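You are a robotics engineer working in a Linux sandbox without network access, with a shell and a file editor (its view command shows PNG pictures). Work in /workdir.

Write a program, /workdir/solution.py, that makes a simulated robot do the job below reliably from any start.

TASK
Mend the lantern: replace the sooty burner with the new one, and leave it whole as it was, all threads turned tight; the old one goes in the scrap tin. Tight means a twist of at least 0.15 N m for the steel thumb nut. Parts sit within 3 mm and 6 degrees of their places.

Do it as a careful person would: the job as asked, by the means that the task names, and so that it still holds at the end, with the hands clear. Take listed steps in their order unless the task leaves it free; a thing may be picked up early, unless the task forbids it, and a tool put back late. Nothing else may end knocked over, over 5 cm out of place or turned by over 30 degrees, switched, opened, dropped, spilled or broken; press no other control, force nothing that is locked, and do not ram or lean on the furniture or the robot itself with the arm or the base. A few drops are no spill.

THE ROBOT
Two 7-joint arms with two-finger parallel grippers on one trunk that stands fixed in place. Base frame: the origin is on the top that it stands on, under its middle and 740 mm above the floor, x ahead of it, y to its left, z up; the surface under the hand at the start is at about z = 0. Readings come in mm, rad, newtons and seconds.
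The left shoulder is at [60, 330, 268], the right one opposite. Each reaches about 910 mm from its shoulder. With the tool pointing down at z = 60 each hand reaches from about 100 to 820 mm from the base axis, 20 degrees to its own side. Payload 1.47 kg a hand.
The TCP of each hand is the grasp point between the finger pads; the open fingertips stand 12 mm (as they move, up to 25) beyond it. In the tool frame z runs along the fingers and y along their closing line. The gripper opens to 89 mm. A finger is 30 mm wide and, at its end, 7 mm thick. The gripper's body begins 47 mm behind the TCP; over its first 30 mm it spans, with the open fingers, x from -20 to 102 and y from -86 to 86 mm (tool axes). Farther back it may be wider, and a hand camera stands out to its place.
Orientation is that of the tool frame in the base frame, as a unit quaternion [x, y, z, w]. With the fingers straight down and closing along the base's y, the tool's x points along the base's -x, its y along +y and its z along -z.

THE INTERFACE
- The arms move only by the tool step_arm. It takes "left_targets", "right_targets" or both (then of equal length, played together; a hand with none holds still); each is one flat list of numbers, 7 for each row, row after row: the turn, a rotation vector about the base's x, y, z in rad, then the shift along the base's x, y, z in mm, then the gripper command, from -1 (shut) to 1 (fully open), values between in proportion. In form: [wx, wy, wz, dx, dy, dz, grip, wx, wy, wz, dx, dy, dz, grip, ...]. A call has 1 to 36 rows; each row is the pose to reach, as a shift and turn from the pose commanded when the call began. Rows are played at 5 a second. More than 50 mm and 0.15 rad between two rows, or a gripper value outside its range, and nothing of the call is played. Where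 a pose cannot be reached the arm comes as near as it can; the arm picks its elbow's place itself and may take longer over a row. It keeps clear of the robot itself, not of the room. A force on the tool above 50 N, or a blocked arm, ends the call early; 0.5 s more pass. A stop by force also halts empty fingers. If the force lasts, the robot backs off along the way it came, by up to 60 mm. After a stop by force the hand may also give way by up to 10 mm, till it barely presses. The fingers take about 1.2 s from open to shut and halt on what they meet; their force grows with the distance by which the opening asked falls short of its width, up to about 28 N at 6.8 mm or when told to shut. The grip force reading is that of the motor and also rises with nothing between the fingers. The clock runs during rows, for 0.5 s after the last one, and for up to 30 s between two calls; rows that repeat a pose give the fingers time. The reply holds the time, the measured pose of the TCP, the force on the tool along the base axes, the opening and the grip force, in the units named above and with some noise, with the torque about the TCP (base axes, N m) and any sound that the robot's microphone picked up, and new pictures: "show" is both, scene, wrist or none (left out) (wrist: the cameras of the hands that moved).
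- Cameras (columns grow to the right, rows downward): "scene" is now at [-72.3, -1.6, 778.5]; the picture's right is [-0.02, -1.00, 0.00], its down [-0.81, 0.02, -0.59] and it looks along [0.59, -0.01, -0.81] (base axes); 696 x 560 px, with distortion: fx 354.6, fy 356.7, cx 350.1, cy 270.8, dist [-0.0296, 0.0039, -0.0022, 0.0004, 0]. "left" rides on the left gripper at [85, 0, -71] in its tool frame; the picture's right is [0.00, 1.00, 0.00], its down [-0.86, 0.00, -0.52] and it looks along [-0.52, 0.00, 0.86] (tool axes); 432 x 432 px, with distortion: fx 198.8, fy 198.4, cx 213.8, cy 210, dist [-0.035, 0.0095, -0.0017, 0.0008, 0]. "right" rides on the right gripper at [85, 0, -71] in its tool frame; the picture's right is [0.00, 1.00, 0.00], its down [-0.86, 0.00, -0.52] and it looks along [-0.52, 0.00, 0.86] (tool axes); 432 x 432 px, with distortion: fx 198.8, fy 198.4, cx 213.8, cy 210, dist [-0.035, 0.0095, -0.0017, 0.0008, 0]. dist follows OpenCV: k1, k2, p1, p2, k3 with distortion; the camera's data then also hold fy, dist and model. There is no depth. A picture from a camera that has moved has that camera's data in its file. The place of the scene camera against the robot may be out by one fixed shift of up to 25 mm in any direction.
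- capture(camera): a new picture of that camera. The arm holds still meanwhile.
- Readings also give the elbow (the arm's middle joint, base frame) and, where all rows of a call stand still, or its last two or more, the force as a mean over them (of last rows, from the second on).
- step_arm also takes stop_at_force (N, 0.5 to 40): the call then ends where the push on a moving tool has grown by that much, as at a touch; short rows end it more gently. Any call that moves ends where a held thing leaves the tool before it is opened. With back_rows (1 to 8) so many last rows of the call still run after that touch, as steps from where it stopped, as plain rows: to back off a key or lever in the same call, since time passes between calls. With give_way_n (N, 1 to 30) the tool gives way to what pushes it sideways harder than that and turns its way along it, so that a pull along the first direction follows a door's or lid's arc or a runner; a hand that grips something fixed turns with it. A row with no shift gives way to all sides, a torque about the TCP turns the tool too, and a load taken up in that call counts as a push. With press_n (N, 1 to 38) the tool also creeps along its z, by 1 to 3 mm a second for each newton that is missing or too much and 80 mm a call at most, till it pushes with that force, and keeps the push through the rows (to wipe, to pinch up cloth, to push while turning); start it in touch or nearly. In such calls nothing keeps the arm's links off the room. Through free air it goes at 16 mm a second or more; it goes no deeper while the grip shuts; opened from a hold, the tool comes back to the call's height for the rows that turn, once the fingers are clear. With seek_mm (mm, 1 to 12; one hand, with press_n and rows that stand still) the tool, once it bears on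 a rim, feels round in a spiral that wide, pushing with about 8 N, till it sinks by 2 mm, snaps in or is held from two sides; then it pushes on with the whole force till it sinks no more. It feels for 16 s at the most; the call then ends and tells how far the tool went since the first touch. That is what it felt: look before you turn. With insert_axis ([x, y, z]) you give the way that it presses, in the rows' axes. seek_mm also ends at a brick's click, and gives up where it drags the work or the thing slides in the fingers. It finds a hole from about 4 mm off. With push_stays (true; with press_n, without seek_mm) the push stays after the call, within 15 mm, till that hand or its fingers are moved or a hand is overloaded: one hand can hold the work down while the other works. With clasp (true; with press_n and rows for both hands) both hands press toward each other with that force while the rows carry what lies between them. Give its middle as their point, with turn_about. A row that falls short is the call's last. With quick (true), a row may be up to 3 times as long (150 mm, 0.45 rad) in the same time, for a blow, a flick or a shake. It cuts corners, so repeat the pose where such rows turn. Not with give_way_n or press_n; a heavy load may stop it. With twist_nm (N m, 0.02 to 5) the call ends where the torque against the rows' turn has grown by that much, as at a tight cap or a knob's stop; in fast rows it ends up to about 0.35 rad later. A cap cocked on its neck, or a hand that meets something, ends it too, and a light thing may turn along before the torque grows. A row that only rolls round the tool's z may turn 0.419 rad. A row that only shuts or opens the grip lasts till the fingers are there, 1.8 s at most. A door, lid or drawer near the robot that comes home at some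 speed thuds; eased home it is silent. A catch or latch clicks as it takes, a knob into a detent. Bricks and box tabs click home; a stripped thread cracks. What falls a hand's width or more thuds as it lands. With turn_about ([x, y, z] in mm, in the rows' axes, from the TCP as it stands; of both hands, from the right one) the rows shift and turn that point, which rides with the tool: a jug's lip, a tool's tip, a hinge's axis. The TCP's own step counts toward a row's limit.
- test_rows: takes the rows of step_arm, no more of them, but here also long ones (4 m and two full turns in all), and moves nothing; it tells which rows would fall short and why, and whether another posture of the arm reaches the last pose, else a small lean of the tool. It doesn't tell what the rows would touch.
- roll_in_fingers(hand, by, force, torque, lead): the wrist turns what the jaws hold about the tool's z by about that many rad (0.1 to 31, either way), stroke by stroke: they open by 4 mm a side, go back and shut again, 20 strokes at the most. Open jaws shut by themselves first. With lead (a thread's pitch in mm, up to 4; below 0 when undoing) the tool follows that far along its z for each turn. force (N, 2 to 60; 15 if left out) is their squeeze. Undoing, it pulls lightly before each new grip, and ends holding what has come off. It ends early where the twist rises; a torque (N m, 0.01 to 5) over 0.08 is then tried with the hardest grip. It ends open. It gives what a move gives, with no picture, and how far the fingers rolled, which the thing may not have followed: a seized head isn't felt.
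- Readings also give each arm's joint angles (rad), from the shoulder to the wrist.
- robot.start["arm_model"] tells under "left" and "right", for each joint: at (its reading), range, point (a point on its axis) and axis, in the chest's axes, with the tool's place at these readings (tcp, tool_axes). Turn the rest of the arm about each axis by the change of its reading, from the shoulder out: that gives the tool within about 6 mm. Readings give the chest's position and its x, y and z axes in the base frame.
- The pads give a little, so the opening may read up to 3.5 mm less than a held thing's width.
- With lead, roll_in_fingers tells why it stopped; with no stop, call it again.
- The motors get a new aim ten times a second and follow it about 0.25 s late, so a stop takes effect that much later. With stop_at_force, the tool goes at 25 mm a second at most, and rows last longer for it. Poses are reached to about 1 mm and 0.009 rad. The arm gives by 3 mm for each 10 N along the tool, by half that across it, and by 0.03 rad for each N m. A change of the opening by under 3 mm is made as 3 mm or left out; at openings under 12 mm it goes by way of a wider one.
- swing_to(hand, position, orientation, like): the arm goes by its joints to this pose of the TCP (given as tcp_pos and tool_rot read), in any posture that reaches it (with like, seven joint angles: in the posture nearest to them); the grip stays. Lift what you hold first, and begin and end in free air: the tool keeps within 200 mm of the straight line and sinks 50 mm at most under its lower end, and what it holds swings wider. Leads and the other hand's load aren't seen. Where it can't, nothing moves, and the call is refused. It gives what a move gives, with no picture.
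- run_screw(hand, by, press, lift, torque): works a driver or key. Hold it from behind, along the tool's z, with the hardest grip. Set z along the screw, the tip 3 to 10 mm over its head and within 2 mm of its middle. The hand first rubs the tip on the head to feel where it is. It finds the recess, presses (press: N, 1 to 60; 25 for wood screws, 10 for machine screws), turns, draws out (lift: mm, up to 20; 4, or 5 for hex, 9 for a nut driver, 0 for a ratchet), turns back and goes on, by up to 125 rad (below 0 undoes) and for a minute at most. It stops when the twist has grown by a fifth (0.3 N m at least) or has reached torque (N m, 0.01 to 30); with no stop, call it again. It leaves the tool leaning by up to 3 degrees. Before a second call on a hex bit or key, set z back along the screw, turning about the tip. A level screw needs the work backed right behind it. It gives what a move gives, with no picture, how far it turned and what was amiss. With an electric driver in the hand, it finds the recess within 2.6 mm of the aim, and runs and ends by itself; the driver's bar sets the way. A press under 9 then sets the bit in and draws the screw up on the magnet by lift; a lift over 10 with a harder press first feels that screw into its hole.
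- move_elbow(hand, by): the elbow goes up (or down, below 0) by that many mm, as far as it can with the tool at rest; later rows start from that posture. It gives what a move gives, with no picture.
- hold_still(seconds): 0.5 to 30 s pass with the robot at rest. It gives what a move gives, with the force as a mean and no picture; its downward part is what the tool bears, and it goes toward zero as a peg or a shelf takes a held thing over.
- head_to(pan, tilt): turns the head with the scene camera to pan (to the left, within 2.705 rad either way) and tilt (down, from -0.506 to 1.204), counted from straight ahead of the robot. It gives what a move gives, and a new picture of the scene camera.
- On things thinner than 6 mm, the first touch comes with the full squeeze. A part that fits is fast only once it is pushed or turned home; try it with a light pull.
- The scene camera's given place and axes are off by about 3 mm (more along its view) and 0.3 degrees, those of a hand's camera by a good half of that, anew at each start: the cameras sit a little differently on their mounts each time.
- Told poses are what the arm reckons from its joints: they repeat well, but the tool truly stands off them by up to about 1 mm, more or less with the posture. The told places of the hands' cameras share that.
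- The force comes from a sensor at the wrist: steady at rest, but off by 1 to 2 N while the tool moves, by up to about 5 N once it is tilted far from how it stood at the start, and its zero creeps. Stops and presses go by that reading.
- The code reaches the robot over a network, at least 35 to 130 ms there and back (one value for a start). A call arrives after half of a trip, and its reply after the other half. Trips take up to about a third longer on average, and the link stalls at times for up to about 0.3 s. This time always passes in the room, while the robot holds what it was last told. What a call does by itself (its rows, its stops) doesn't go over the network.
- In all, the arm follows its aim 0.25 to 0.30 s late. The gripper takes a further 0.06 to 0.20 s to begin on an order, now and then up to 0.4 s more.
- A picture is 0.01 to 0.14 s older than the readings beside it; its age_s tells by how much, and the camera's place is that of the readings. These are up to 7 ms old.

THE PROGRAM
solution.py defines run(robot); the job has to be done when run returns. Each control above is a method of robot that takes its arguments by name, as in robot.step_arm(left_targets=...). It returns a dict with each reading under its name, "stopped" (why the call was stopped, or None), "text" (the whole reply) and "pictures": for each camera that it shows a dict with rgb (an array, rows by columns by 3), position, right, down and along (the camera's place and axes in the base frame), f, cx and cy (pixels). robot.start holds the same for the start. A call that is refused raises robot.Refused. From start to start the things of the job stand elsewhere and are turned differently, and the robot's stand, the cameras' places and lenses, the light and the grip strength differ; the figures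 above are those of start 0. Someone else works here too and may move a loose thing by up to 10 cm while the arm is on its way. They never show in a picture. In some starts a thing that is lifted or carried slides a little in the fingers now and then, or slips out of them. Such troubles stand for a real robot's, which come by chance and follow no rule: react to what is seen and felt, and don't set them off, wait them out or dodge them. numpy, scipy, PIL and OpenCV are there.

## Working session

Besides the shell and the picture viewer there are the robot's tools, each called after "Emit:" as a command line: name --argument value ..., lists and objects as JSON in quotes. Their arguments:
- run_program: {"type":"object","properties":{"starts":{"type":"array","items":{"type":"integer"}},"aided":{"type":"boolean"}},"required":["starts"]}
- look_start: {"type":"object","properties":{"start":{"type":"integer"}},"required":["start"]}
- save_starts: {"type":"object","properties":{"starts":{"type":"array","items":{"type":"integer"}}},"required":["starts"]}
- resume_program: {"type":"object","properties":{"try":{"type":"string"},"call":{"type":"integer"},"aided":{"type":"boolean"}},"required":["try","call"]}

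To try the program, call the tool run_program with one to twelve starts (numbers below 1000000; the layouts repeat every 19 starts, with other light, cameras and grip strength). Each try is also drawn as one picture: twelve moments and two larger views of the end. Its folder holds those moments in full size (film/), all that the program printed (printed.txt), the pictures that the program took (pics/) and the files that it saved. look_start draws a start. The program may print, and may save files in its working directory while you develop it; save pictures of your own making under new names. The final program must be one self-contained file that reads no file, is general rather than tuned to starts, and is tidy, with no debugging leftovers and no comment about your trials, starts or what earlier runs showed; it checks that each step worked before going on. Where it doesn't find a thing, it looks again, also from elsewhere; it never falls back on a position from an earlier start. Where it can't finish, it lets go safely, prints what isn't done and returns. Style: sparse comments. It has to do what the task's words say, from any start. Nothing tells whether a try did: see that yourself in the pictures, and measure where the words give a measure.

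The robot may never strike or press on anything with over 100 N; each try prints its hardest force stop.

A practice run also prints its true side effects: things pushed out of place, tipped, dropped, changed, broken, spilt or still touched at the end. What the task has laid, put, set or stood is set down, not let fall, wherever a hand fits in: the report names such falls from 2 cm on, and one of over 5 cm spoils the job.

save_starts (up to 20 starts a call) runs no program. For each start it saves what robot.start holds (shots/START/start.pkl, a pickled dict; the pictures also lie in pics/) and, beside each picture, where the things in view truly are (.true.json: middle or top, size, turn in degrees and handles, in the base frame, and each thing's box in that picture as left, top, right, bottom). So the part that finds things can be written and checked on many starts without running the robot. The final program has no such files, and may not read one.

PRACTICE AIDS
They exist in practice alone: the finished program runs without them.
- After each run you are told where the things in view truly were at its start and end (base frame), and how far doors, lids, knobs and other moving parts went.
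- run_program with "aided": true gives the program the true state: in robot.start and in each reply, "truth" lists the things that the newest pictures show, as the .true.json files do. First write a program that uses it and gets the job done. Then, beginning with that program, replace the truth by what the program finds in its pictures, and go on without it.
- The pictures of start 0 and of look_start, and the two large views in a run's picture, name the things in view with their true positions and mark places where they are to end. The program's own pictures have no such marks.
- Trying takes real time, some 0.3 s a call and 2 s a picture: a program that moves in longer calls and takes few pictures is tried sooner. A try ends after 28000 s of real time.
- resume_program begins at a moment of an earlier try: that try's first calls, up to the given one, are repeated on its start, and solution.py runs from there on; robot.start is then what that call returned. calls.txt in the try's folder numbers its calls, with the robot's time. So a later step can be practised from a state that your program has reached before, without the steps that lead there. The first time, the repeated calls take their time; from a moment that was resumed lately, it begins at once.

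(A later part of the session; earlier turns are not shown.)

```bash
cd /workdir && cat src/70_handling.py
```

```text
# ---------------------------------------------------------------- handling

LEAD = 0.25                 # a nut's travel in one stroke
NUT_OPENING = 28.5
TIGHT, TIGHT_ENOUGH = 0.21, 0.175
MISSES = np.array(list(product(np.arange(-4, 4.1, 0.25), repeat=2)))


class Handler:
    def __init__(self, robot, table):
        self.arms = {side: Arm(robot, side) for side in HANDS}
        self.table = table
        self.eyes, self.planner = Eyes(robot, self.arms, table), Planner(self.arms, table)
        self.close_in = None        # while a hand is among the things: its arm, its opening and the poses of its way
        self.vain_searches = 0

    # -- getting about

    def travel(self, arm, goal):
        route = self.planner.route(arm.side, goal)
        for via in route or ():
            self.planner.trail.append((arm, arm.joints))
            count = int(np.ceil((abs(via - arm.joints) / (0.9, 1, 1, 1.2, 2, 2, 9)).max()))
            stages = np.linspace(arm.joints, via, count + 1)
            for before, joints in zip(stages, stages[1:]):
                failure = arm.swing(joints)
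                if failure and failure != "refused":
                    self.planner.bumps[arm.side] = np.vstack([self.planner.bumps[arm.side], arm.joints])
                    arm.swing(before)
                if failure:
                    return False
        return route is not None

    def park(self, arm, busy, elsewhere=False):
        rests = self.planner.rests(arm.side, busy)
        return any(abs(joints - arm.joints).max() < 0.1 or self.travel(arm, joints)
                   for joints in rests[abs(rests - arm.joints)[:, 0] >= 0.5 * elsewhere][:3])

    def untangle(self, arm, busy):
        """Park the arm. For as long as the other one bars its way, both go back the way that they came."""
        trail = self.planner.trail[-10:]
        while not self.park(arm, busy) and trail:
            mover, joints = trail.pop()
            if self.planner.clearance(mover.side, joints, mover.ends, [mover.load], swing=True, alone=False)[0] > 0:
                self.travel(mover, joints)

    def clear_the_view(self):
        points = [(500, 0, 0), *[thing.place[:3, 3] for thing in self.table.things]]
        sight_lines = balls(*[(point, (-70, 0, 780), 40) for point in points]) - (0, 0, 0, 130)
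        for arm in self.arms.values():
            self.park(arm, sight_lines)

    def go(self, way, end=0, later=()):
        """Bring the hand to one end of its way, with the other arm clear of it."""
        arm, other = self.arms[way.side], self.arms[OTHER[way.side]]
        at_work = body(way.side, way.joints).reshape(-1, 4)
        ahead = body(way.side, [*np.linspace(arm.joints, way.joints[end], 6), *way.joints, *later]).reshape(-1, 4)
        for attempt in range(4):
            if attempt == 2:
                self.untangle(other, at_work)
            elif attempt:
                self.park(other, np.vstack([at_work, self.planner.swept(way.side, way.joints[end])]), attempt > 2)
            elif apart(other.balls[sum(BALL_LINK < 2):], ahead).min() < 60:
                self.park(other, ahead)
            if apart(other.balls, at_work).min() > 5 and self.travel(arm, way.joints[end]):
                arm.glide(way.poses[end])
                return arm
        self.planner.dead_ends.append((way.side, way.poses[end]))
        raise Trouble(f"there is no free way for the {way.side} arm")

    def back_off(self):
        """Leave the things by the way that the hand came, with its load if it has one."""
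        if self.close_in:
            (arm, opening, poses), self.close_in = self.close_in, None
            if not arm.load:
                arm.set_opening(opening)
            first, *others = poses[2:] if arm.load else poses[:1]
            rise = max((first - arm.aim)[2, 3], 0)
            clear = raised(arm.aim, rise) if arm.load else backed(arm.aim, -rise / arm.aim[2, 2])
            if gap(clear, arm.aim) > 25:
                arm.glide(between(arm.aim, clear, 20 / gap(clear, arm.aim)), 4 if arm.load else 7)
            for goal in (clear, *[T for T in others if T[2, 3] > clear[2, 3] - 2]):
                arm.glide(goal, 15, rest=1)

    # -- looking

    def look(self, arm, thing):
        view = self.eyes.hand_view(arm)
        if arm.load:
            self.eyes.check_grip(arm, view)
        if thing and thing.seated:
            self.eyes.confirm(self.table.lantern, [view])
        if thing:
            self.eyes.confirm(thing, [view])
        return view

    def views_of(self, point, height, sides=HANDS):
        """Yield (arm, view) of a point from one side after another."""
        yaws = []
        for way in self.planner.viewpoints(point, height):
            yaw = yaw_of(way.poses[0])
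            if way.side in sides and all(abs(wrap(yaw - used)) > 1.4 for used in yaws):
                yaws.append(yaw)
                try:
                    arm = self.go(way)
                except Trouble:
                    continue
                if not arm.load:
                    arm.set_opening(WIDE)
                yield arm, self.eyes.hand_view(arm)

    def views_around(self, point, height, count=3, sides=HANDS):
        return [view for _, view in islice(self.views_of(point, height, sides), count)]

    def likely_points(self, thing):
        last = thing.place[:2, 3]
        yield last
        self.clear_the_view()
        yield from self.eyes.patches(thing, self.eyes.head_views(), (150, 0), 1000)
        yield from (point for point in last + 280 * circle(6) if on_grid(self.table.room.margin, point) > 0)

    def is_back_in_seat(self, part):
        lantern = self.table.lantern
        *aside, above = (part.place - lantern.place @ part.seat)[:3, 3]
        if norm(aside) > 60 or above < -5:
            return False
        views = self.views_around((lantern.place @ part.seat)[:2, 3], 262)
        self.eyes.confirm(lantern, views)
        return self.eyes.find_seated(part, views)

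    def lies_at(self, part, point, far_views, in_tin=False):
        views = self.views_around(point, part.bulk[:, 2:].sum(1).max() + 45, 4)
        views += far_views if len(views) < 2 else []
        return len(views) > 1 and self.eyes.find_fallen(part, views, point, in_tin)

    def locate(self, thing):
        if thing.toppled and self.is_back_in_seat(thing):
            return
        tried, tin = [], [(self.table.tin.place[:2, 3], True)] if thing.rests and not self.table.tin.lost else []
        for point in self.likely_points(thing):
            views = []
            for _, view in islice(self.views_of(point, 290), 3):
                views.append(view)
                if self.eyes.find(thing, views, point):
                    return
            patches = self.eyes.patches(thing, views, point, 450)[:2] if views and thing.rests else []
            for spot, in_tin in sorted([*product(patches, [False]), *tin], key=lambda pair: norm(pair[0] - point) > 90):
                if all(norm(spot - other) > 30 for other in tried):
                    tried.append(spot)
                    if self.lies_at(thing, spot, views, in_tin):
                        return
        thing.missed.clear()
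        self.vain_searches += 1
        raise Trouble(f"the {thing.name} is not to be found")

    def calibrate(self, arm):
        views = self.views_around(self.table.lantern.place[:2, 3], 262, 3, [arm.side])
        if views:
            self.eyes.confirm(self.table.lantern, views)
            self.eyes.calibrate_hand(views)
        arm.calibrated = True

    # -- taking and putting

    def reach(self, thing, way, later=()):
        """Bring the open fingers round the thing, as it is seen on arriving. Returns the arm and its way's poses."""
        expected = thing.place
        arm = self.go(way, 0, later)
        arm.set_opening(way.hold.opening)
        if not thing.toppled:
            self.look(arm, thing)
        if self.table.home is None:
            self.table.home = self.table.lantern.place
        poses = thing.place @ inverse(expected) @ way.poses
        self.close_in = arm, way.hold.opening, poses
        arm.glide(poses[0])
        if not arm.glide(backed(poses[0], -gap(poses[0], poses[1])), 5, stop_at_force=4):
            thing.miss()
            raise Trouble(f"the fingers met something on their way to the {thing.name}")
        return arm, poses

    @staticmethod
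    def pinch(arm, thing, hold):
        arm.set_opening(SHUT)
        if abs(arm.width - hold.width) > hold.doubt:
            thing.miss()
            raise Trouble(f"the fingers did not close on the {thing.name}")

    def take(self, thing, way, later):
        arm, _ = self.reach(thing, way, later)
        if thing.seated and thing.shape is NUT:
            # A nut that has merely fallen onto its thread locks when it is turned back.
            if not thing.fast:
                self.screw_on(arm, thing)
            self.unscrew(arm, thing)
        self.lift(arm, thing, way.hold)

    def lift(self, arm, thing, hold):
        self.pinch(arm, thing, hold)
        arm.load, arm.hold, arm.grip = thing, hold, inverse(thing.place) @ arm.tool
        thing.seated, thing.fast, thing.missed = False, False, []
        arm.ease(raised(arm.aim, max(thing.depth + 4, 8)), 2)
        self.back_off()

    def put(self, way, goal, holder):
        """Set the load down on the table, or into the holder: the lantern or the tin."""
        expected = holder.place if holder else np.eye(4)
        arm = self.go(way, -1)
        thing = arm.load
        self.look(arm, holder)
        shift = holder.place @ inverse(expected) if holder else np.eye(4)
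        goal, poses = shift @ goal, shift @ way.poses
        self.close_in = arm, way.hold.opening, poses
        for above in poses[:1:-1]:
            if above[2, 3] - poses[1][2, 3] > LIFT + 5:
                arm.glide(above @ inverse(poses[1]) @ goal @ arm.grip, 15)
        if holder is self.table.lantern:
            goal = raised(goal, THREAD * (thing.shape is NUT))
            self.insert(arm, inverse(holder.place) @ goal)
        else:
            self.lower(arm, goal)
        thing.place = standing(*thing.place[:2, 3], goal[2, 3], yaw_of(thing.place))
        arm.load, thing.seated = None, holder is self.table.lantern
        if thing.seated and thing.shape is NUT:
            self.screw_on(arm, thing)
        thing.fast, thing.lost = thing.seated, thing.toppled
        self.back_off()
        if thing.lost:
            self.locate(thing)
        else:
            self.look(arm, thing)

    def lower(self, arm, goal):
        thing, tool = arm.load, goal @ arm.grip
        early = not arm.glide(raised(tool, 8), 5, stop_at_force=4) and gap(thing.place, goal) > 14
        if early and not thing.toppled:
            self.planner.taken.append(goal[:2, 3])
            raise Trouble(f"the {thing.name} met something")
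        if early or arm.glide(raised(tool, -8), 1.5, stop_at_force=2):
            self.let_go(arm)
            raise Trouble(f"the {thing.name} has shifted in the fingers")

    def sweep(self, thing):
        way = not thing.seated and self.planner.sweep(thing)
        if not way:
            thing.miss()
            raise Trouble(f"neither hand can get at the {thing.name}")
        arm, poses = self.reach(thing, way)
        thing.drop()
        thing.place = poses[3] @ inverse(poses[1]) @ thing.place
        arm.ease(poses[3])
        self.back_off()
        self.locate(thing)

    def let_go(self, arm):
        """Lower the load onto whatever is under it."""
        thing, above = arm.load, arm.aim
        arm.glide(raised(above, -above[2, 3]), 5, stop_at_force=2)
        arm.load = None
        thing.drop()
        arm.set_opening(arm.hold.opening)
        arm.glide(raised(above, 20), 7)

    def insert(self, arm, seat):
        """Lower the load into its seat. Where it meets the rim, lift it and try the next likeliest point."""
        thing, lantern = arm.load, self.table.lantern
        chance = (1 + (norm(MISSES) / 1.4) ** 2) ** -2
        fits = 1 / (1 + (cdist(MISSES, MISSES) / thing.play) ** 4)
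        rim, force = thing.depth, 2 if thing.shape is NUT else 3
        arm.ease(raised(lantern.place @ seat @ arm.grip, thing.depth + 5))
        for _ in range(20):
            self.look(arm, lantern)
            goal = lantern.place @ seat
            tool = pose((*MISSES[np.argmax(fits @ chance)], 0)) @ goal @ arm.grip
            if thing is self.table.new:
                # The burner keeps the turn that was seen from higher up, where its knob showed better.
                tool = spun(tool, yaw_of(arm.aim) - yaw_of(tool))
            arm.glide(raised(tool, thing.depth + 3.5), 2)
            # A first push may end at a mere graze on the rim.
            for _ in range(2):
                if arm.glide(raised(tool, -5), thing.play, stop_at_force=force):
                    raise Trouble(f"the {thing.name} missed its seat")
                *miss, height = (thing.place - goal)[:3, 3]
                if height < np.clip(rim - thing.depth + 1.2, 2.6, thing.depth - 2):
                    return
            rim = max(rim, height)
            chance *= 1 - 0.88 / (1 + (norm(MISSES - miss) / thing.play) ** 6)
            arm.glide(raised(arm.aim, max(thing.depth - height, 0) + 3.5), 2, rest=1)
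        raise Trouble(f"the {thing.name} does not go into its seat")

    def haul(self, goal):
        """Carry the whole lantern by its cap, just clear of the table."""
        lantern, way = self.table.lantern, self.planner.haul(goal)
        if not way:
            raise Trouble("there is no free way for the lantern")
        arm, poses = self.reach(lantern, way)
        self.pinch(arm, lantern, way.hold)
        grip = inverse(lantern.place) @ arm.tool
        try:
            arm.glide(poses[2], 3)
            for tool in way.poses[3:-2]:
                arm.glide(tool, 12, 0.06)
        finally:
            self.table.set_lantern(standing(*(arm.tool @ inverse(grip))[:2, 3], 0, yaw_of(arm.tool @ inverse(grip))))
            lantern.lost = True
            if arm.width > way.hold.width - 5:
                arm.glide(raised(lantern.place @ grip, 12), 5)
                arm.glide(raised(lantern.place @ grip, -3), 1.5, stop_at_force=6)
        self.back_off()
        self.look(arm, lantern)

    # -- the thumb nuts

    def stroke_ends(self, arm):
        """The tool's poses at the ends of the quarter turn that the hood leaves room for, the clockwise one last."""
        middle = spun(arm.aim, -wrap(2 * (yaw_of(arm.aim) - yaw_of(self.table.lantern.place))) / 2)
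        return [downward(*middle[:2, 3], 0, yaw_of(middle) + half) for half in (STROKE / 2, -STROKE / 2)]

    def regrip(self, arm, nut, tool):
        rows = [(T, NUT_OPENING) for T in (arm.aim, *arm.line(tool, turn=0.4))]
        arm.play([*rows, (tool, SHUT)])
        self.pinch(arm, nut, nut.hold)

    def unscrew(self, arm, nut):
        """Turn the nut until a light pull lifts it off its stud."""
        end, start = self.stroke_ends(arm)
        for stroke in range(40):
            height = nut.place[2, 3] + 30
            self.regrip(arm, nut, raised(start, height))
            if not arm.glide(raised(end, height + 0.75), turn=0.4 if stroke else 0.06, twist_nm=0.1) and not stroke:
                self.wrench(arm, nut, raised(start, height), 1)
            nut.fast, rise = False, min(nut.place[2, 3] - nut.seat[2, 3] + LEAD, THREAD)
            nut.place = raised(nut.place, nut.seat[2, 3] + rise - nut.place[2, 3])
            if stroke == 19:
                # Seen as it will be seen when it goes back on, the nut shows where to aim for the stud.
                self.look(arm, nut)
                nut.seat[:2, 3] = (inverse(self.table.lantern.place) @ nut.place)[:2, 3]
            if rise == THREAD and arm.glide(raised(arm.aim, 7), 1, stop_at_force=2):
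                nut.place = standing(*(arm.tool[:3, 3] - 30.3 * UP), yaw_of(nut.place))
                return
            self.pinch(arm, nut, nut.hold)
        raise Trouble(f"the {nut.name} does not come off")

    def screw_on(self, arm, nut):
        start, end = self.stroke_ends(arm)
        for stroke in range(40):
            height = nut.place[2, 3] + 30
            rise = nut.place[2, 3] - nut.seat[2, 3]
            self.regrip(arm, nut, raised(start, height))
            free = arm.glide(raised(end, height - 0.75), turn=0.4 if rise > 0.6 else 0.06, twist_nm=0.08)
            nut.place = raised(nut.place, -min(LEAD, rise))
            if not free and self.wrench(arm, nut, raised(start, height), -1) > TIGHT_ENOUGH:
                nut.fast = rise < 2
                break
        if not nut.fast:
            self.unscrew(arm, nut)
            self.lift(arm, nut, nut.hold)
            raise Trouble(f"the {nut.name} did not come tight on the hood")
        nut.place = raised(nut.place, nut.seat[2, 3] - nut.place[2, 3])

    def fasten(self, nut):
        """Screw on a nut that is on its stud already."""
        ways = self.planner.picks(nut)
        if not ways:
            raise Trouble(f"neither hand can get at the {nut.name}")
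        arm, _ = self.reach(nut, min(ways, key=lambda way: way.cost + self.planner.effort(way)))
        self.screw_on(arm, nut)
        self.back_off()

    def wrench(self, arm, nut, start, sense):
        """Turn the nut hard by its flats, pressing the lantern down so that it stays.

        Returns the twist that was reached at least twice.
        """
        widths = {}
        for angle in (30 * DEG, 15 * DEG, 0):
            self.regrip(arm, nut, spun(start, sense * angle))
            widths[angle] = arm.width
        arm.set_opening(NUT_OPENING)
        unloaded, twists, press = arm.rest(), [0.0], 0.0
        self.regrip(arm, nut, raised(spun(start, sense * min(widths, key=widths.get)), 0.5))
        arm.glide(raised(arm.aim, -1))
        for step in range(8):
            sink = min(0.6 * (int(press < 4) - int(press > 7)), arm.aim[2, 3] - start[2, 3] + 3.2)
            arm.glide(raised(spun(arm.aim, sense * 3 * DEG), -sink))
            press, twist = arm.strain - unloaded
            twists.append(-sense * twist)
            wanted = TIGHT_ENOUGH if twists[-1] < twists[-2] else TIGHT
            if sorted(twists)[-2] > wanted if sense < 0 else step > 2 and max(twists[-2:]) < 0.06:
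                break
        return sorted(twists)[-2]
```

```bash
cd /workdir && cat src/10_shapes.py src/15_arms.py src/50_hands.py
```

```text
"""Mend the lantern: take it apart, swap the burner, build it up again and tighten the nuts.

Lengths are in mm and angles in rad. A pose is a 4x4 matrix in the base frame.
"""
from copy import copy
from dataclasses import dataclass, field, replace
from functools import partial
from itertools import islice, product

import cv2
import numpy as np
from scipy.ndimage import gaussian_filter1d, maximum_filter
from scipy.sparse.csgraph import dijkstra
from scipy.spatial import ConvexHull
from scipy.spatial.distance import cdist
from scipy.spatial.transform import Rotation

DEG = np.pi / 180
UP = np.array([0.0, 0.0, 1.0])
HANDS = ("left", "right")


class Trouble(Exception):
    """A step did not work."""


# ---------------------------------------------------------------- poses

def norm(v):
    return np.linalg.norm(v, axis=-1)


def wrap(angle):
    return (angle + np.pi) % (2 * np.pi) - np.pi


def pose(shift=(0, 0, 0), turn=(0, 0, 0)):
    T = np.eye(4)
    T[:3, :3] = cv2.Rodrigues(np.array(turn, float))[0]
    T[:3, 3] = shift
    return T


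def standing(x, y, z=0.0, yaw=0.0):
    return pose((x, y, z), (0, 0, yaw))


def downward(x, y, z, yaw=0.0, lean=0.0):
    """Tool pose with the fingers down and the camera toward yaw; lean tips the fingers that way."""
    return standing(x, y, z, yaw) @ pose(turn=(np.pi, 0, 0)) @ pose(turn=(0, lean, 0))


def raised(T, dz):
    return pose((0, 0, dz)) @ T


def spun(T, angle):
    """T turned about the upright through its own origin."""
    return pose(T[:3, 3], (0, 0, angle)) @ pose(-T[:3, 3]) @ T


def backed(tool, distance):
    return tool @ pose((0, 0, -distance))


def yaw_of(T):
    return np.arctan2(T[1, 0], T[0, 0])


def tilt_of(T):
    return np.arccos(np.clip(T[2, 2], -1, 1))


def turn_between(A, B):
    return Rotation.from_matrix(B[:3, :3] @ A[:3, :3].T).as_rotvec()


def between(A, B, share):
    T = pose(turn=share * turn_between(A, B)) @ A
    T[:3, 3] = A[:3, 3] + share * (B[:3, 3] - A[:3, 3])
    return T


def gap(A, B):
    return norm(A[:3, 3] - B[:3, 3])


def apply(T, points):
    return np.asarray(points, float) @ T[:3, :3].T + T[:3, 3]


def circle(n):
    angles = np.arange(n) * 2 * np.pi / n
    return np.stack([np.cos(angles), np.sin(angles)], -1)


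inverse = np.linalg.inv


# ---------------------------------------------------------------- shapes of the parts

class Solid:
    """A convex piece. `look` says how its outline shows; one that `hides` covers what is behind."""

    def __init__(self, look, points, hides=True, weight=1.0):
        self.look, self.points, self.weight = look, np.asarray(points, float), weight
        self.planes = np.unique(ConvexHull(self.points).equations.round(5), axis=0) if hides else None

    def moved(self, T):
        return Solid(self.look, apply(T, self.points), self.planes is not None, self.weight)

    def looking(self, look):
        return Solid(look, self.points, self.planes is not None, self.weight)


def turned(look, *profile, **options):
    sides = 48 if max(r for r, _ in profile) > 15 else 20
    points = [(*(r * c), z) for r, z in profile for c in circle(sides)]
    return Solid(look, points, **{"hides": len(profile) > 1, **options})


def block(look, xs, ys, zs, **options):
    return Solid(look, list(product(xs, ys, zs)), **options)


def placed(solids, T):
    return [solid.moved(T) for solid in solids]


POST = 52.0
THREAD = 5.8                # from where a nut rides on the top of its thread down to its seat
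WIDE, SHUT = 89.0, 0.0
ON_EDGE = (np.pi / 2, 0, 0)
BASE = [
    turned("blue", (66, 0), (66, 3.7), (63, 24), (59.2, 29.2), (17, 35)),
    turned("brass", (8.5, 28), (8.5, 41.3)).moved(pose((0, -45, 0))),
    *[piece.moved(pose((x, 0, 0))) for x in (POST, -POST) for piece in (
        turned("blue", (5.3, 26), (5.3, 151)),
        turned("edge", (2.85, 151), (2.85, 167), weight=2.0))],
]
COLLAR = [turned("brass", (17.4, 33), (17.4, 45.3)), turned("hole", (13.4, 45.3))]
HOOD = [
    turned("blue", (29.8, 0), (30.4, 12), (19, 18)),
    turned("blue", (19, 12), (19, 36.5)),
    turned("blue", (25.9, 36.5), (25.9, 37.3), (8, 45)),
    block("blue", (-61.7, 61.7), (-8, 8), (7, 12), weight=1.5),
    turned(None, (10, -2), (12, 0), (10, 2)).moved(pose((0, 0, 56), ON_EDGE)),
]
HOLES = [turned("edge", (3.6, 12), weight=2.0).moved(pose((x, 0, 0))) for x in (POST, -POST)]
NUT = [
    turned("edge", (11.7, 3.6), (12.1, 14.9), weight=0.4),
    turned("edge", (12, 15)),
    turned("edge", (11.4, 3.6)),
    turned("edge", (6.2, 0.2), (6.2, 4), weight=3.0),
    *[turned("hole", (3.2, z), weight=4.0) for z in (0, 15)],
]
BURNER = [
    turned("brass", (11, 0), (11, 9)),
    turned("brass", (28.3, 9.6), (29.3, 21.2), hides=False),
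    turned(None, (28, 9.6), (28, 13)),
    turned("edge", (13.9, 14), (13.9, 31), (8, 39), weight=0.3),
    block("pale", (-5.8, 5.8), (-1.3, 1.3), (39, 42)),
    turned("brass", (5.9, 38.3), (5.9, 41.3), weight=2.5).moved(pose((0, 0, 11.8), ON_EDGE)),
]
SOOTY = [Solid(solid.look and "dark", solid.points, weight=solid.weight) for solid in BURNER]
GLOBE = [
    turned("glass", (25, 0), (25, 15)),
    turned("glass", (25, 9), (33, 20), (36.5, 30), (38, 40), (36.5, 50), (34, 60), (26.5, 76)),
    turned("glass", (26.5, 70), (24.5, 100)),
    turned("line", (23.6, 100.5), weight=1.5),
]
TIN_FLOOR = 4.0
TIN_RIM = [(sx * 49 + 11 * x, sy * 39 + 11 * y) for sx in (-1, 1) for sy in (-1, 1) for x, y in circle(12)]
TIN = [Solid("edge", [(x, y, 28) for x, y in TIN_RIM], hides=False)]
OPEN_FINGERS = [piece for side in (-1, 1) for piece in (
    block("dark", (-14.1, 14), (side * 44.4, side * 47.4), (-25, 9.9)),
    block("dark", (-14, 14.6), (side * 46.4, side * 52.4), (-28, 10.45)),
    block("dark", (-9, 9), (side * 49.4, side * 57.5), (-35, -1.3)),
    block(None, (-20, 20), (side * 41.4, side * 95), (-80, -20)))]


def fingertip(opening):
    """How far the fingers reach beyond the TCP."""
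    return np.interp(opening, (0, 24, 50, 70, 89), (25, 25, 22.7, 18.5, 12))


def fingers(opening):
    """The gripper as its own camera sees it, in the tool frame."""
    tip, inner = fingertip(opening) + 1.5, opening / 2 - 1.2
    solids = [block(None, (-30, 31), (-60, 60), (-90, -45))]
    for side in (-1, 1):
        solids += [block(None, (-17, 17), (side * inner, side * (inner + 10)), (tip - 46, tip)),
                   block(None, (-12, 12), (side * inner, side * (inner + 17)), (tip - 46, tip - 8)),
                   block(None, (-19, 19), (side * (inner + 3), side * (inner + 50)), (tip - 90, tip - 34))]
    return solids


# ---------------------------------------------------------------- model of the arms

# The left arm is the mirror image of the right one.
MIRROR = {"right": np.eye(4), "left": np.diag([1.0, -1, 1, 1])}
FOOT = {"right": np.array([60.0, -330]), "left": np.array([60.0, 330])}
OTHER = {"left": "right", "right": "left"}
CHAIN = [pose(shift, (twist * DEG, 0, 0)) for shift, twist in (
    ((0, 0, 268), 0), ((0, 0, 0), -90), ((0, -293, 0), 90), ((52.5, 0, 0), 90),
    ((77.5, -342.5, 0), 90), ((0, 0, 0), 90), ((76, 97, 0), -90))]
SENSE = np.array([1, 1, 1, -1, 1, 1, 1])
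LOWEST = np.array([-2.95, -1.9, -2.95, 0.65, -2.95, -1.55, -2.95])
HIGHEST = np.array([2.95, 1.95, 2.95, 3.1, 2.95, 3.0, 2.95])


def balls(*capsules):
    """Rows of x, y, z, radius that fill the given (end, end, radius) capsules."""
    return np.array([(*point, r) for a, b, r in capsules
                     for point in np.linspace(a, b, 1 + int(np.ceil(norm(np.subtract(a, b)) / r)))])


def apart(own, others):
    """The room between each of the own balls and the nearest of the others."""
    distances = cdist(own.reshape(-1, 4)[:, :3], others[:, :3]) - others[:, 3]
    return distances.min(1, initial=1e3).reshape(own.shape[:-1]) - own[..., 3]


NO_BALLS = np.zeros((0, 4))
LINK_BALLS = [
    balls(((0, 0, 40), (0, 0, 225), 48), ((0, 0, 0), (0, 0, 0), 65), ((-60, 0, 25), (-80, 0, 25), 25)),
    balls(((0, 0, 0), (0, 0, 0), 54)),
    balls(((0, 0, 65), (0, -110, 72), 51), ((0, -125, 35), (0, -130, 0), 48), ((0, -175, 0), (0, -220, 0), 47)),
    balls(((20, 0, -40), (52, 0, 0), 52)),
    balls(((0, 0, 45), (60, -60, 50), 47), ((70, -85, 20), (77, -200, 0), 43)),
    balls(((0, 15, -105), (0, 30, -70), 40), ((0, 35, -35), (0, 40, 0), 37)),
    balls(((0, 0, 0), (76, 0, 0), 43), ((76, 40, 0), (76, 80, 0), 42)),
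    balls(((0, -20, -80), (0, -10, -145), 36), ((0, 20, -80), (0, 10, -145), 36), ((55, 0, -120), (95, 0, -82), 20),
          ((-42, -12, -102), (-42, 12, -102), 24)),
]
BALL_LINK = np.concatenate([[k] * len(rows) for k, rows in enumerate(LINK_BALLS)])
TRUNK = balls(((0, 0, 15), (0, 0, 15), 60), ((-85, 0, 90), (48, 0, 90), 34), ((0, 0, 110), (-160, 0, 800), 27),
              ((-140, 0, 850), (-140, 0, 850), 125))


def finger_balls(opening):
    tip, half = fingertip(opening), opening / 2
    return balls(*[capsule for side in (-1, 1) for capsule in (
        ((-8, side * (half + 2), tip - 6), (8, side * (half + 2), tip - 6), 8),
        ((-6, side * (half + 6), tip - 22), (6, side * (half + 6), tip - 22), 12),
        ((0, side * (half + 12), tip - 42), (0, side * (half / 2 + 40), -42), 19))])


def links(joints):
    """Frames of the right arm's foot and links for rows of joint angles; the last is the tool's."""
    angles = np.atleast_2d(joints) * SENSE + (0, 0, 0, np.pi, 0, 0, 0)
    spins = np.tile(np.eye(4), (*angles.shape, 1, 1))
    spins[..., 0, 0] = spins[..., 1, 1] = np.cos(angles)
    spins[..., 1, 0], spins[..., 0, 1] = np.sin(angles), -np.sin(angles)
    spins[:, 6, 2, 3] = 150
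    frames = [np.tile(standing(*FOOT["right"]), (len(angles), 1, 1))]
    for k, step in enumerate(CHAIN):
        frames.append(frames[-1] @ step @ spins[:, k])
    return np.stack(frames, 1)


def tool_at(side, joints):
    return MIRROR[side] @ links(joints)[0, -1] @ MIRROR[side]


def body(side, joints, ends=finger_balls(WIDE)):
    """Balls that fill the arm, for rows of joint angles; `ends` are those of its fingers and load."""
    rows = np.vstack([*LINK_BALLS, ends @ MIRROR[side]])
    frames = links(joints)[:, np.append(BALL_LINK, np.full(len(ends), 7))]
    centres = (frames[..., :3, :3] @ rows[:, :3, None])[..., 0] + frames[..., :3, 3]
    return np.concatenate([centres, np.tile(rows[:, 3:], (len(frames), 1, 1))], -1) @ MIRROR[side]


def past_trunk(side, start, goals):
    """For each goal posture, whether the trunk bars the straight swing to it."""
    swings = np.linspace(start, np.atleast_2d(goals), 8).reshape(-1, 7)
    return apart(body(side, swings), TRUNK).min(1).reshape(8, -1).min(0) < 0


def postures(side, tools, swivel=0.0):
    """Elbow-up joint angles for each tool pose, with the third joint at swivel, and which are valid."""
    goals = MIRROR[side] @ np.reshape(tools, (-1, 4, 4)) @ MIRROR[side]
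    flange = goals[:, :3, 3] - 247 * goals[:, :3, 2] - (*FOOT["right"], 268)
    heading = np.arctan2(flange[:, 1], flange[:, 0])
    outward = np.c_[np.cos(heading), np.sin(heading), 0 * heading]
    pitch = np.arctan2((goals[:, :3, 2] * outward).sum(1), -goals[:, 2, 2])
    out, up = norm(flange[:, :2]) - 76 * np.cos(pitch), flange[:, 2] - 76 * np.sin(pitch)
    upper, lower = np.hypot(293, 52.5), np.hypot(342.5, 77.5)
    span = np.clip(np.hypot(out, up), 60, upper + lower - 1)
    q = np.zeros((len(goals), 7))
    q[:, 0] = heading
    q[:, 1] = (np.arctan2(out, up) - np.arccos((upper ** 2 + span ** 2 - lower ** 2) / (2 * upper * span))
               - np.arctan2(52.5, 293))
    q[:, 3] = (np.arccos((span ** 2 - upper ** 2 - lower ** 2) / (2 * upper * lower))
               + np.arctan2(52.5, 293) + np.arctan2(77.5, 342.5))
    q[:, 5] = np.pi - q[:, 3] - q[:, 1] - pitch
    unrolled = links(q)[:, -1]
    q[:, 6] = np.arctan2(*[(goals[:, :3, 0] * unrolled[:, :3, k]).sum(1) for k in (1, 0)])
    q[:, 2] = swivel
    q[:, 0] -= swivel
    free = [0, 1, 3, 4, 5, 6]
    for _ in range(12):
        frames = links(q)
        tool, axes = frames[:, -1], frames[:, 1:, :3, 2][:, free]
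        miss = np.c_[(goals[:, :3, 3] - tool[:, :3, 3]) / 300,
                     0.5 * np.cross(tool[:, :3, :3], goals[:, :3, :3], axis=1).sum(2)]
        if abs(miss).max() < 1e-4:
            break
        rates = np.concatenate([np.cross(axes, tool[:, None, :3, 3] - frames[:, 1:, :3, 3][:, free]) / 300, axes], -1)
        step = np.linalg.solve(rates @ rates.transpose(0, 2, 1) + 1e-4 * np.eye(6), rates @ miss[..., None])[..., 0]
        q[:, free] += SENSE[free] * step / np.maximum(1, 2 * abs(step).max(1, keepdims=True))
    q[:, [0, 4, 6]] = wrap(q[:, [0, 4, 6]])
    return q, (norm(miss) < 1e-3) & (q > LOWEST).all(1) & (q < HIGHEST).all(1)


# ---------------------------------------------------------------- driving an arm

CAMERA = pose((85.1, 0, -70.3), (-0.426, -0.426, 1.529))


class Arm:
    """`aim` is the pose last commanded; `load` is the thing held, by `hold`, with the tool at `grip`."""

    def __init__(self, robot, side):
        self.robot, self.side, self.reply = robot, side, robot.start
        self.mount, self.calibrated = Mount(1.5, 0.003), False
        self.bias = np.zeros(3)
        self.load = self.hold = self.grip = None
        self.opening = WIDE
        view = View(robot.start["pictures"][side], self.mount)
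        self.bias = (view.told @ inverse(CAMERA) - self.tool)[:3, 3]
        self.aim = self.tool

    def reading(self, name):
        return np.array(self.reply[f"{self.side}_{name}"], float)

    @property
    def joints(self):
        return self.reading("joint angles")

    @property
    def width(self):
        return float(self.reading("gripper_width"))

    @property
    def strain(self):
        """The upward force on the tool, and the twist about the upright."""
        return np.array([self.reading("contact_force")[2], self.reading("torque")[2]])

    @property
    def tool(self):
        return pose(self.reading("tcp_pos") + self.bias, Rotation.from_quat(self.reading("tool_rot")).as_rotvec())

    @property
    def ends(self):
        load = self.load.balls_at(inverse(self.grip)) if self.load else NO_BALLS
        return np.vstack([finger_balls(self.width), load])

    @property
    def balls(self):
        return body(self.side, self.joints, self.ends)[0]

    def call(self, control, aim, **arguments):
        self.reply = control(**arguments)
        stopped = self.reply["stopped"] or ""
        self.aim = self.tool if stopped else aim
        if self.load:
            self.load.place = self.tool @ inverse(self.grip)
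            if self.width < 0.4 * self.hold.width or "left the tool" in stopped:
                thing, self.load = self.load, None
                thing.drop()
                raise Trouble(f"the {thing.name} slipped out of the fingers")
        return stopped

    def play(self, steps, **stop):
        """Go through (pose, opening) rows. Returns False where the asked stop ended them."""
        for first in range(0, len(steps), 36):
            rows = [float(value) for T, opening in steps[first:first + 36]
                    for value in (*turn_between(self.aim, T), *(T - self.aim)[:3, 3], 2 * opening / WIDE - 1)]
            goal, self.opening = steps[first:first + 36][-1]
            stopped = self.call(self.robot.step_arm, goal, **{f"{self.side}_targets": rows}, **stop)
            if stopped and not stop:
                raise Trouble(stopped)
            if stopped:
                return False
            if gap(self.tool, goal) > 8:
                raise Trouble(f"the {self.side} arm fell short")
        return True

    def line(self, goal, step=20.0, turn=0.12):
        count = int(np.ceil(max(gap(self.aim, goal) / step, norm(turn_between(self.aim, goal)) / turn, 1)))
        return [between(self.aim, goal, (k + 1) / count) for k in range(count)]

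    def glide(self, goal, step=20.0, turn=0.12, rest=0, **stop):
        return self.play([(T, self.opening) for T in self.line(goal, step, turn) + [goal] * rest], **stop)

    def ease(self, goal, step=5.0):
        """Move slowly where nothing ought to be touched."""
        if not self.glide(goal, step, stop_at_force=4):
            raise Trouble(f"the {self.side} hand met something")

    def set_opening(self, opening):
        if opening != self.opening:
            self.play([(self.aim, opening)])

    def swing(self, joints):
        """Returns why the arm did not get there, if it didn't."""
        goal = tool_at(self.side, joints)
        try:
            return self.call(self.robot.swing_to, goal, hand=self.side, like=joints.tolist(),
                             position=goal[:3, 3].tolist(),
                             orientation=Rotation.from_matrix(goal[:3, :3]).as_quat().tolist())
        except self.robot.Refused:
            return "refused"

    def rest(self):
        self.call(self.robot.hold_still, self.aim, seconds=0.8)
        return self.strain
```

```bash
cd /workdir && cat src/80_job.py dev/y5.py dev/y6.py dev/rec.py dev/ed.py
```

```text
# ---------------------------------------------------------------- the job

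class Job:
    TRIES, SEARCHES = 12, 3

    def __init__(self, robot):
        self.robot, self.table = robot, Table()
        self.handler = Handler(robot, self.table)
        self.arms, self.eyes, self.planner = self.handler.arms, self.handler.eyes, self.handler.planner
        self.start_balls = np.vstack([arm.balls for arm in self.arms.values()])
        self.start_views = [self.eyes.start_view(arm) for arm in self.arms.values()]
        self.head_views, self.screens = [], []

    def steps(self):
        table = self.table
        return [("find the lantern, the new burner and the scrap tin", self.survey),
                ("bring the lantern within easy reach", self.bring_near),
                *[(f"take off the {part.name}", partial(self.take_off, part))
                  for part in (*table.nuts, table.hood, table.globe)],
                ("put the sooty burner in the scrap tin", self.scrap),
                *[(f"fit the {part.name}", partial(self.fit, part))
                  for part in (table.new, table.globe, table.hood, *table.nuts)],
                ("stand the lantern where it stood", self.put_back),
                ("move the hands clear", self.handler.clear_the_view)]

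    def map_table(self):
        """Place the things that are still unknown by their colours, and map the room around them."""
        table, views = self.table, self.head_views + self.start_views
        table.room = None
        for thing in (table.lantern, table.new, table.tin):
            if thing.place is None or thing.lost:
                for point in self.eyes.patches(thing, views, (150, 0), 800)[:1]:
                    self.eyes.settle(thing, standing(*point))
                    thing.lost = True
        # A thing that has been moved since a picture was taken must not leave clutter behind.
        self.screens = [thing.wrapped(25) for thing in table.things] + [
            (solids, T) for solids, T in self.screens if any(gap(T, thing.place) < 130 for thing in table.things)]
        table.room = Room([view.behind(self.screens) for view in views], self.start_balls)

    def survey(self):
        table = self.table
        if not self.head_views:
            self.head_views += self.eyes.head_views()
            self.map_table()
        self.handler.clear_the_view()
        self.head_views += self.eyes.head_views((-1.0, 0.0, 1.0))
        self.map_table()
        for thing in (table.lantern, table.new, table.tin):
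            if thing.place is None:
                self.eyes.settle(thing, standing(300, 0))
                thing.lost = True
            if thing.lost:
                self.handler.locate(thing)
        self.eyes.calibrate_head(self.head_views)
        self.map_table()

    def bring_near(self):
        goal = self.planner.workplace()
        if goal is not None:
            self.handler.haul(goal)
        cost, self.planner.worker = self.planner.awkwardness(self.table.lantern.place)
        if cost == np.inf:
            raise Trouble("neither hand can work on the lantern where it stands")

    def is_home(self):
        place, home = self.table.lantern.place, self.table.home
        return gap(place, home) < 25 and norm(turn_between(place, home)) < 15 * DEG

    def put_back(self):
        if not self.is_home():
            self.handler.haul(self.table.home)
        if not self.is_home():
            raise Trouble("the lantern did not arrive")

    def spots(self, part, sides=HANDS, shared=False):
        return [standing(*point, 0, yaw_of(part.place) + turn)
                for point in self.planner.spots(part, self.table.lantern.place[:3, 3], sides, shared=shared)[:30]
                for turn in (0, np.pi / 2)]

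    def detour(self, part, goals, into_seat):
        """A move after which the part is easier to bring to one of the goals, or None where no grip gets at it."""
        if part.toppled or not self.planner.picks(part):
            return not part.seated and self.planner.rescue(part)
        plan = self.planner.stopover(part, self.spots(part) + self.spots(part, shared=True), goals, into_seat)
        if not plan:
            raise Trouble(f"neither hand can bring the {part.name} to its place")
        return plan

    def move(self, part, goals, holder=None):
        """Bring the part to one of the goals, by way of the table where one grip won't do."""
        into_seat = holder is self.table.lantern
        for _ in range(10):
            direct = not part.toppled and self.planner.transfer(part, part.place, part.seated, goals(), into_seat)
            plan = direct or self.detour(part, goals(), into_seat)
            if not plan:
                self.handler.sweep(part)
                continue
            pick, put, goal = plan
            if (part.seated or direct and into_seat) and not self.arms[pick.side].calibrated:
                self.handler.calibrate(self.arms[pick.side])
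                continue
            self.handler.take(part, pick, put.joints)
            self.handler.put(put, goal, holder if direct else None)
            if direct:
                return
        raise Trouble(f"neither hand can move the {part.name}")

    def take_off(self, part):
        if part.seated:
            self.move(part, lambda: self.spots(part, [self.planner.worker]))

    def scrap(self):
        old, tin = self.table.old, self.table.tin
        if old.seated or (abs(apply(inverse(tin.place) @ old.place, old.bulk[0, :3])[:2]) > (38, 28)).any():
            self.move(old, lambda: [tin.place @ standing(0, 0, TIN_FLOOR, turn) @ standing(0, 5)
                                    for turn in np.arange(0, 360, 45) * DEG], tin)

    def fit(self, part):
        lantern = self.table.lantern
        turns = np.arange(0, 360, 45) * DEG if part.shape is NUT else (0,)
        if part.seated and not part.fast and part.shape is NUT:
            self.handler.fasten(part)
        elif part.seated and not part.fast:
            self.take_off(part)
            part.lost = True
            self.handler.locate(part)
        if not part.fast:
            self.move(part, lambda: [spun(lantern.place @ part.seat, turn) for turn in turns], lantern)

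    def set_down(self):
        self.handler.back_off()
        for arm in self.arms.values():
            plan = arm.load and self.planner.unloading(arm, self.spots(arm.load, [arm.side]))
            if plan:
                self.handler.put(*plan, None)
        self.let_go()

    def let_go(self):
        for arm in self.arms.values():
            if arm.load:
                self.handler.let_go(arm)

    def recover(self):
        """Get the hand clear, find what is lost and set down what is held."""
        self.handler.back_off()
        for step in (self.find_lost, self.set_down, self.find_lost):
            step()

    def find_lost(self):
        for thing in self.table.things:
            if thing.lost:
                self.handler.locate(thing)

    def succeeds(self, name, *steps):
        try:
            for step in steps:
                step()
        except (Trouble, self.robot.Refused) as trouble:
            print(f"While trying to {name}: {trouble}")
            return False
        return True

    def attempt(self, name, step):
        self.handler.vain_searches = 0
        for failures in range(self.TRIES):
            self.planner.whim = min(25 * max(failures - 1, 0), 100)
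            if self.succeeds(name, *[self.recover] * bool(failures), step):
                return True
            if self.handler.vain_searches >= self.SEARCHES:
                break
        for last_step in (self.set_down, self.let_go, self.handler.clear_the_view):
            self.succeeds("let go safely", last_step)
        return False

    def work(self):
        old, undone, stuck = self.table.old, [], False
        for name, step in self.steps():
            if stuck or not self.attempt(name, step):
                undone.append(name)
                # Once the sooty burner is out, the lantern can be put together wherever that burner is.
                stuck = stuck or step != self.scrap or old.seated
                old.place = None if old.lost else old.place
        print("Not done: " + "; ".join(undone) if undone else "The lantern is mended.")


def run(robot):
    Job(robot).work()
exec(open('/workdir/dev/rec.py').read())
R=Rec('036_start235'); _restore(R.job,R.d['states'][466][1],R.d['room']); J=R.job; P=J.planner; T=R.T
for t in T.things: print(t.name,fmt(t.place),t.seated,t.lost)
a=J.arms['left']; print(a.joints,a.width,J.arms['right'].joints)
goal=np.array([1.13, 0.09, 0.0, 2.42, 0.0, 0.63, -0.85])
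line=np.linspace(a.joints,goal,15)
for q,c,c2 in zip(line,P.clearance('left',line,a.ends,[None],True,False),P.clearance('left',line,a.ends,[None],True,True)): print(fmt(tool_at('left',q)),round(c,1),round(c2,1))
print(P.route('left',goal))
import re,glob,numpy as np
rows=[]
for f in sorted(glob.glob('/workdir/runs/03[2-9]_*/log.txt')):
    last={}; t0=0
    for l in open(f):
        m=re.match(r'(\d+) ([\d.]+) swing (.) like=(\[.*?\]).* w [\d.]+ (\[.*?\])(.*)',l)
        if m:
            like,got=np.array(eval(m[4])),np.array(eval(m[5])); rows.append((abs(like-got).max(),f.split('/')[-2],m[1],like.tolist(),(got-like).round(2).tolist(),m[6][:30]))
rows.sort(reverse=True); print(len(rows),np.percentile([r[0] for r in rows],[50,90,99]))
for r in rows[:14]: print(*r[1:])
# offline replay of recorded shots
import glob,sys,pickle,time,os,types
sys.path.insert(0,'/workdir/dev'); os.chdir('/tmp')
exec(compile(''.join(open(f).read() for f in sorted(glob.glob('/workdir/src/*.py')))+open('/workdir/dev/dbg.py').read().split("_refine=refine")[0],'ALL','exec'))
print=builtins.print
from mont import mont
np.set_printoptions(suppress=True,precision=2,linewidth=170)
src=open('/workdir/dev/lib.py').read(); exec(src[src.index('def overlay'):src.index('def fmt')])
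class Rec:
    def __init__(s,run):
        s.name=run; s.d=pickle.load(open(f'/workdir/runs/{run}/rec.pkl','rb')); s.shots=s.d['shots']
        s.job=Job(types.SimpleNamespace(start=s.d['start'])); s.T=s.job.table; s.eyes=s.job.eyes
    def at(s,shot):
        if isinstance(shot,int): shot=[x for x in s.shots if x['n']==shot][0]
        _restore(s.job,shot['state'],s.d['room']); _S['truth']=shot['truth']
        if shot['side']=='scene':
            s.eyes.robot.head_to=lambda **k:dict(pictures=dict(scene=shot['pic'])); return None,s.eyes.head_views((0,))[0]
        arm=s.job.arms[shot['side']]; return arm,s.view(arm,shot)
    def view(s,arm,shot): return s.eyes.hand_view(arm,dict(pictures={arm.side:shot['pic']}))
def true(thing,truth=None,near=None):
    near=thing.place if near is None else near
    c=[t for t in truth or _S['truth'] or [] if _KEY.get(thing.name,thing.name.replace('first ','').replace('second ','')) in t['name']]
    if not c: return None
    t=min(c,key=lambda t:norm(np.array(t.get('centre') or t['top'])-near[:3,3])); y=t['yaw']*DEG; p=np.array(t.get('centre') or t['top'])
    if 'burner' in t['name']: p[:2]+=6*np.array([-np.sin(y),np.cos(y)])
    return standing(*p[:2],t.get('foot_top_z',[0])[0],y)
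def sub(f,a,b):
    import glob
    f=glob.glob(f'/workdir/src/{f}*')[0]; s=open(f).read(); assert s.count(a)==1,(f,a,s.count(a)); open(f,'w').write(s.replace(a,b))
def span(f,a,b,new):
    import glob
    f=glob.glob(f'/workdir/src/{f}*')[0]; s=open(f).read(); i=s.index(a); j=s.index(b,i) if b else len(s); open(f,'w').write(s[:i]+new+s[j:])
```

```bash
cd /workdir && cat dev/L.sh; sh dev/L.sh 034_start239 684 702 | cut -c1-330; python dev/y6.py
```

```text
#!/bin/bash
# L.sh run from to [pattern to drop]
awk -v a=$2 -v b=$3 '$1==a{f=1} $1==b{exit} f' /workdir/runs/$1/log.txt | grep -v "${4:-^ZZZ}" | sed 's/osition=[^>]*>//; s/ \[[^]]*,[^]]*,[^]]*,[^]]*,[^]]*,[^]]*,[^]]*\] *$//; s/step_ //; s/targets=/n/' | cut -c1-${W:-170}
684 1644.9 swing l like=[2.19, -0.89, 0.02, 2.07, 0.02, 1.96, 2.22]  [-46.4, 198.1, 447.3] y1.0 F [-2.2, 0.1, -0.2] T -0.01 w 89.0
685 1646.5 swing l like=[1.59, -0.63, 0.0, 1.85, 0.0, 1.92, 2.28]  [54.9, 89.3, 480.1] y39.9 F [-2.2, 0.0, -0.4] T -0.03 w 89.0
686 1647.9 swing l like=[1.44, -0.22, 0.13, 1.72, 0.03, 1.64, 2.64]  [50.6, -70.3, 419.5] y61.6 F [-2.2, 0.0, -0.2] T -0.02 w 89.0
687 1649.7 swing l like=[0.59, -0.42, 0.19, 1.78, 0.07, 1.77, 2.63]  [274.7, 80.2, 452.7] y106.1 F [-1.8, -0.2, 0.0] T -0.02 w 89.0
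688 1651.5 swing l like=[-0.16, -0.61, 0.17, 1.84, 0.09, 1.9, 2.63]  [312.9, 292.2, 473.9] y150.5 F [-2.1, 0.0, 0.0] T -0.02 w 89.0
689 1653.2 swing l like=[-0.91, -0.8, 0.15, 1.9, 0.11, 2.03, 2.64]  [218.6, 421.4, 483.0] y-165.4 F [-1.8, -0.3, 0.0] T 0.0 w 89.0
690 1654.8 swing l like=[-1.66, -0.99, 0.13, 1.96, 0.13, 2.16, 2.64]  [113.5, 431.9, 479.8] y-122.0 F [-2.0, -0.7, 0.0] T -0.01 w 89.0
691 1659.1 swing l like=[-2.43, -1.65, 0.0, 2.29, 0.0, 1.8, 2.28]  [70.3, 311.7, 465.0] y52.0 F [-2.1, 0.0, -0.4] T 0.02 w 89.0 [-0.368, -0.993, 0.079, 1.991, 0.038, 2.53
   >> the left forearm leant on something, up to 53 N
692 1662.2 swing l like=[-1.66, -0.99, 0.13, 1.96, 0.13, 2.16, 2.64]  [113.3, 431.6, 479.3] y-122.1 F [-2.0, 0.1, -0.2] T -0.01 w 89.0
693 1667.1 swing l like=[-1.67, -1.49, 0.13, 1.97, 0.13, 2.16, 2.63]  [122.7, 346.3, 483.6] y79.6 F [-2.0, 0.0, -0.3] T 0.0 w 89.0 [-0.314, -0.918, 0.03, 1.906, -0.01, 2.
   >> the left forearm leant on something, up to 45 N
694 1669.7 swing l like=[-1.67, -0.99, 0.13, 1.97, 0.13, 2.16, 2.63]  [112.8, 431.4, 478.8] y-121.8 F [-2.1, -0.1, 0.3] T -0.02 w 89.0
695 1674.0 swing l like=[-1.67, -1.49, 0.13, 1.97, 0.13, 2.16, 2.63]  [121.1, 347.0, 482.9] y79.0 F [-1.8, 0.2, 0.0] T 0.0 w 89.0 [-0.307, -0.925, 0.026, 1.909, -0.014, 2
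   >> the left forearm leant on something, up to 56 N
696 1676.6 swing l like=[-1.67, -0.99, 0.13, 1.97, 0.13, 2.16, 2.63]  [112.6, 431.1, 477.9] y-121.8 F [-1.7, -0.3, -0.3] T 0.0 w 89.0
697 1679.7 swing r like=[0.0, -0.11, 0.0, 1.7, 0.0, 1.55, 0.0]  [499.4, -330.4, 389.6] y0.2 F [-0.1, -0.3, 1.3] T 0.06 w 89.0
698 1684.0 swing l like=[-1.67, -1.49, 0.13, 1.97, 0.13, 2.16, 2.64]  [122.3, 346.7, 482.3] y76.7 F [-1.8, 0.2, -0.1] T 0.01 w 89.0 [-0.297, -0.92, 0.033, 1.911, -0.021, 
   >> the left forearm leant on something, up to 37 N
699 1686.7 swing l like=[-1.67, -0.99, 0.13, 1.97, 0.13, 2.16, 2.64]  [111.9, 431.2, 477.6] y-121.8 F [-1.9, 0.0, -0.2] T -0.01 w 89.0
700 1693.9 swing l like=[-1.16, -0.83, 0.12, 1.83, 0.11, 2.14, 2.63]  [169.1, 430.9, 505.9] y-150.6 F [-1.8, -0.1, -0.4] T -0.02 w 89.0
701 1695.3 swing l like=[-0.66, -0.67, 0.12, 1.69, 0.09, 2.12, 2.63]  [238.8, 394.4, 527.8] y-179.2 F [-2.3, 0.1, -0.2] T -0.03 w 89.0
5663 [0.023   0.085   0.23414]
034_start239 691 [-2.43, -1.65, 0.0, 2.29, 0.0, 1.8, 2.28] [2.06, 0.66, 0.08, -0.3, 0.04, 0.74, -1.72]  stopped (left hand): the arm 
036_start200 648 [-0.53, 0.64, 0.0, 2.22, -1.2, -1.11, -0.23] [0.48, -0.2, 0.05, -0.23, 0.82, 1.85, -0.76]  stopped (left hand): the held
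036_start200 446 [0.72, 0.45, 0.0, 2.61, 0.68, -1.14, 0.09] [-0.18, -0.39, -0.01, -0.11, -0.67, 1.72, 1.61]  stopped (right hand): the hel
033_start243 806 [0.67, -0.08, 0.04, 2.27, 0.03, 0.95, 0.35] [0.52, -0.31, 0.01, 0.52, 0.01, -0.21, 1.66]  stopped (right hand): the hel
034_start239 698 [-1.67, -1.49, 0.13, 1.97, 0.13, 2.16, 2.64] [1.37, 0.57, -0.1, -0.06, -0.15, 0.21, -1.6]  stopped (left hand): the arm 
034_start239 695 [-1.67, -1.49, 0.13, 1.97, 0.13, 2.16, 2.63] [1.36, 0.56, -0.1, -0.06, -0.14, 0.21, -1.56]  stopped (left hand): the arm 
034_start239 693 [-1.67, -1.49, 0.13, 1.97, 0.13, 2.16, 2.63] [1.36, 0.57, -0.1, -0.06, -0.14, 0.21, -1.55]  stopped (left hand): the arm 
036_start230 475 [-0.02, 0.71, 0.0, 1.87, -0.02, -0.98, 0.0] [0.06, 0.13, -0.19, -0.3, 0.11, 1.33, 0.21]  stopped (left hand): the forc
036_start200 609 [0.91, 0.48, 0.03, 1.47, 0.54, 0.15, 0.57] [0.09, 0.11, 0.03, -0.62, -0.26, 1.2, 0.52]  stopped (right hand): the hel
035_start391 20 [0.92, -1.44, 0.45, 2.18, 0.36, 1.82, -0.55] [0.97, 0.43, -0.09, 0.02, -0.53, -0.1, 0.79]  
033_start239 397 [1.06, 0.01, 0.09, 1.85, 0.0, 1.28, -1.47] [-0.72, 0.01, 0.72, -0.0, -0.01, 0.01, 0.01]  
033_start235 1074 [-0.09, 0.02, 0.45, 1.85, -0.01, 1.28, 2.45] [0.7, -0.0, -0.71, -0.01, 0.01, 0.01, -0.01]  
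036_start191 512 [-0.63, -0.0, 0.45, 2.26, 0.0, 0.89, -0.18] [0.69, -0.0, -0.69, -0.0, 0.0, -0.0, -0.01]  
036_start191 509 [-0.62, -0.01, 0.45, 1.87, 0.0, 1.28, -0.17] [0.69, 0.0, -0.69, -0.0, 0.0, -0.0, -0.0]  
```

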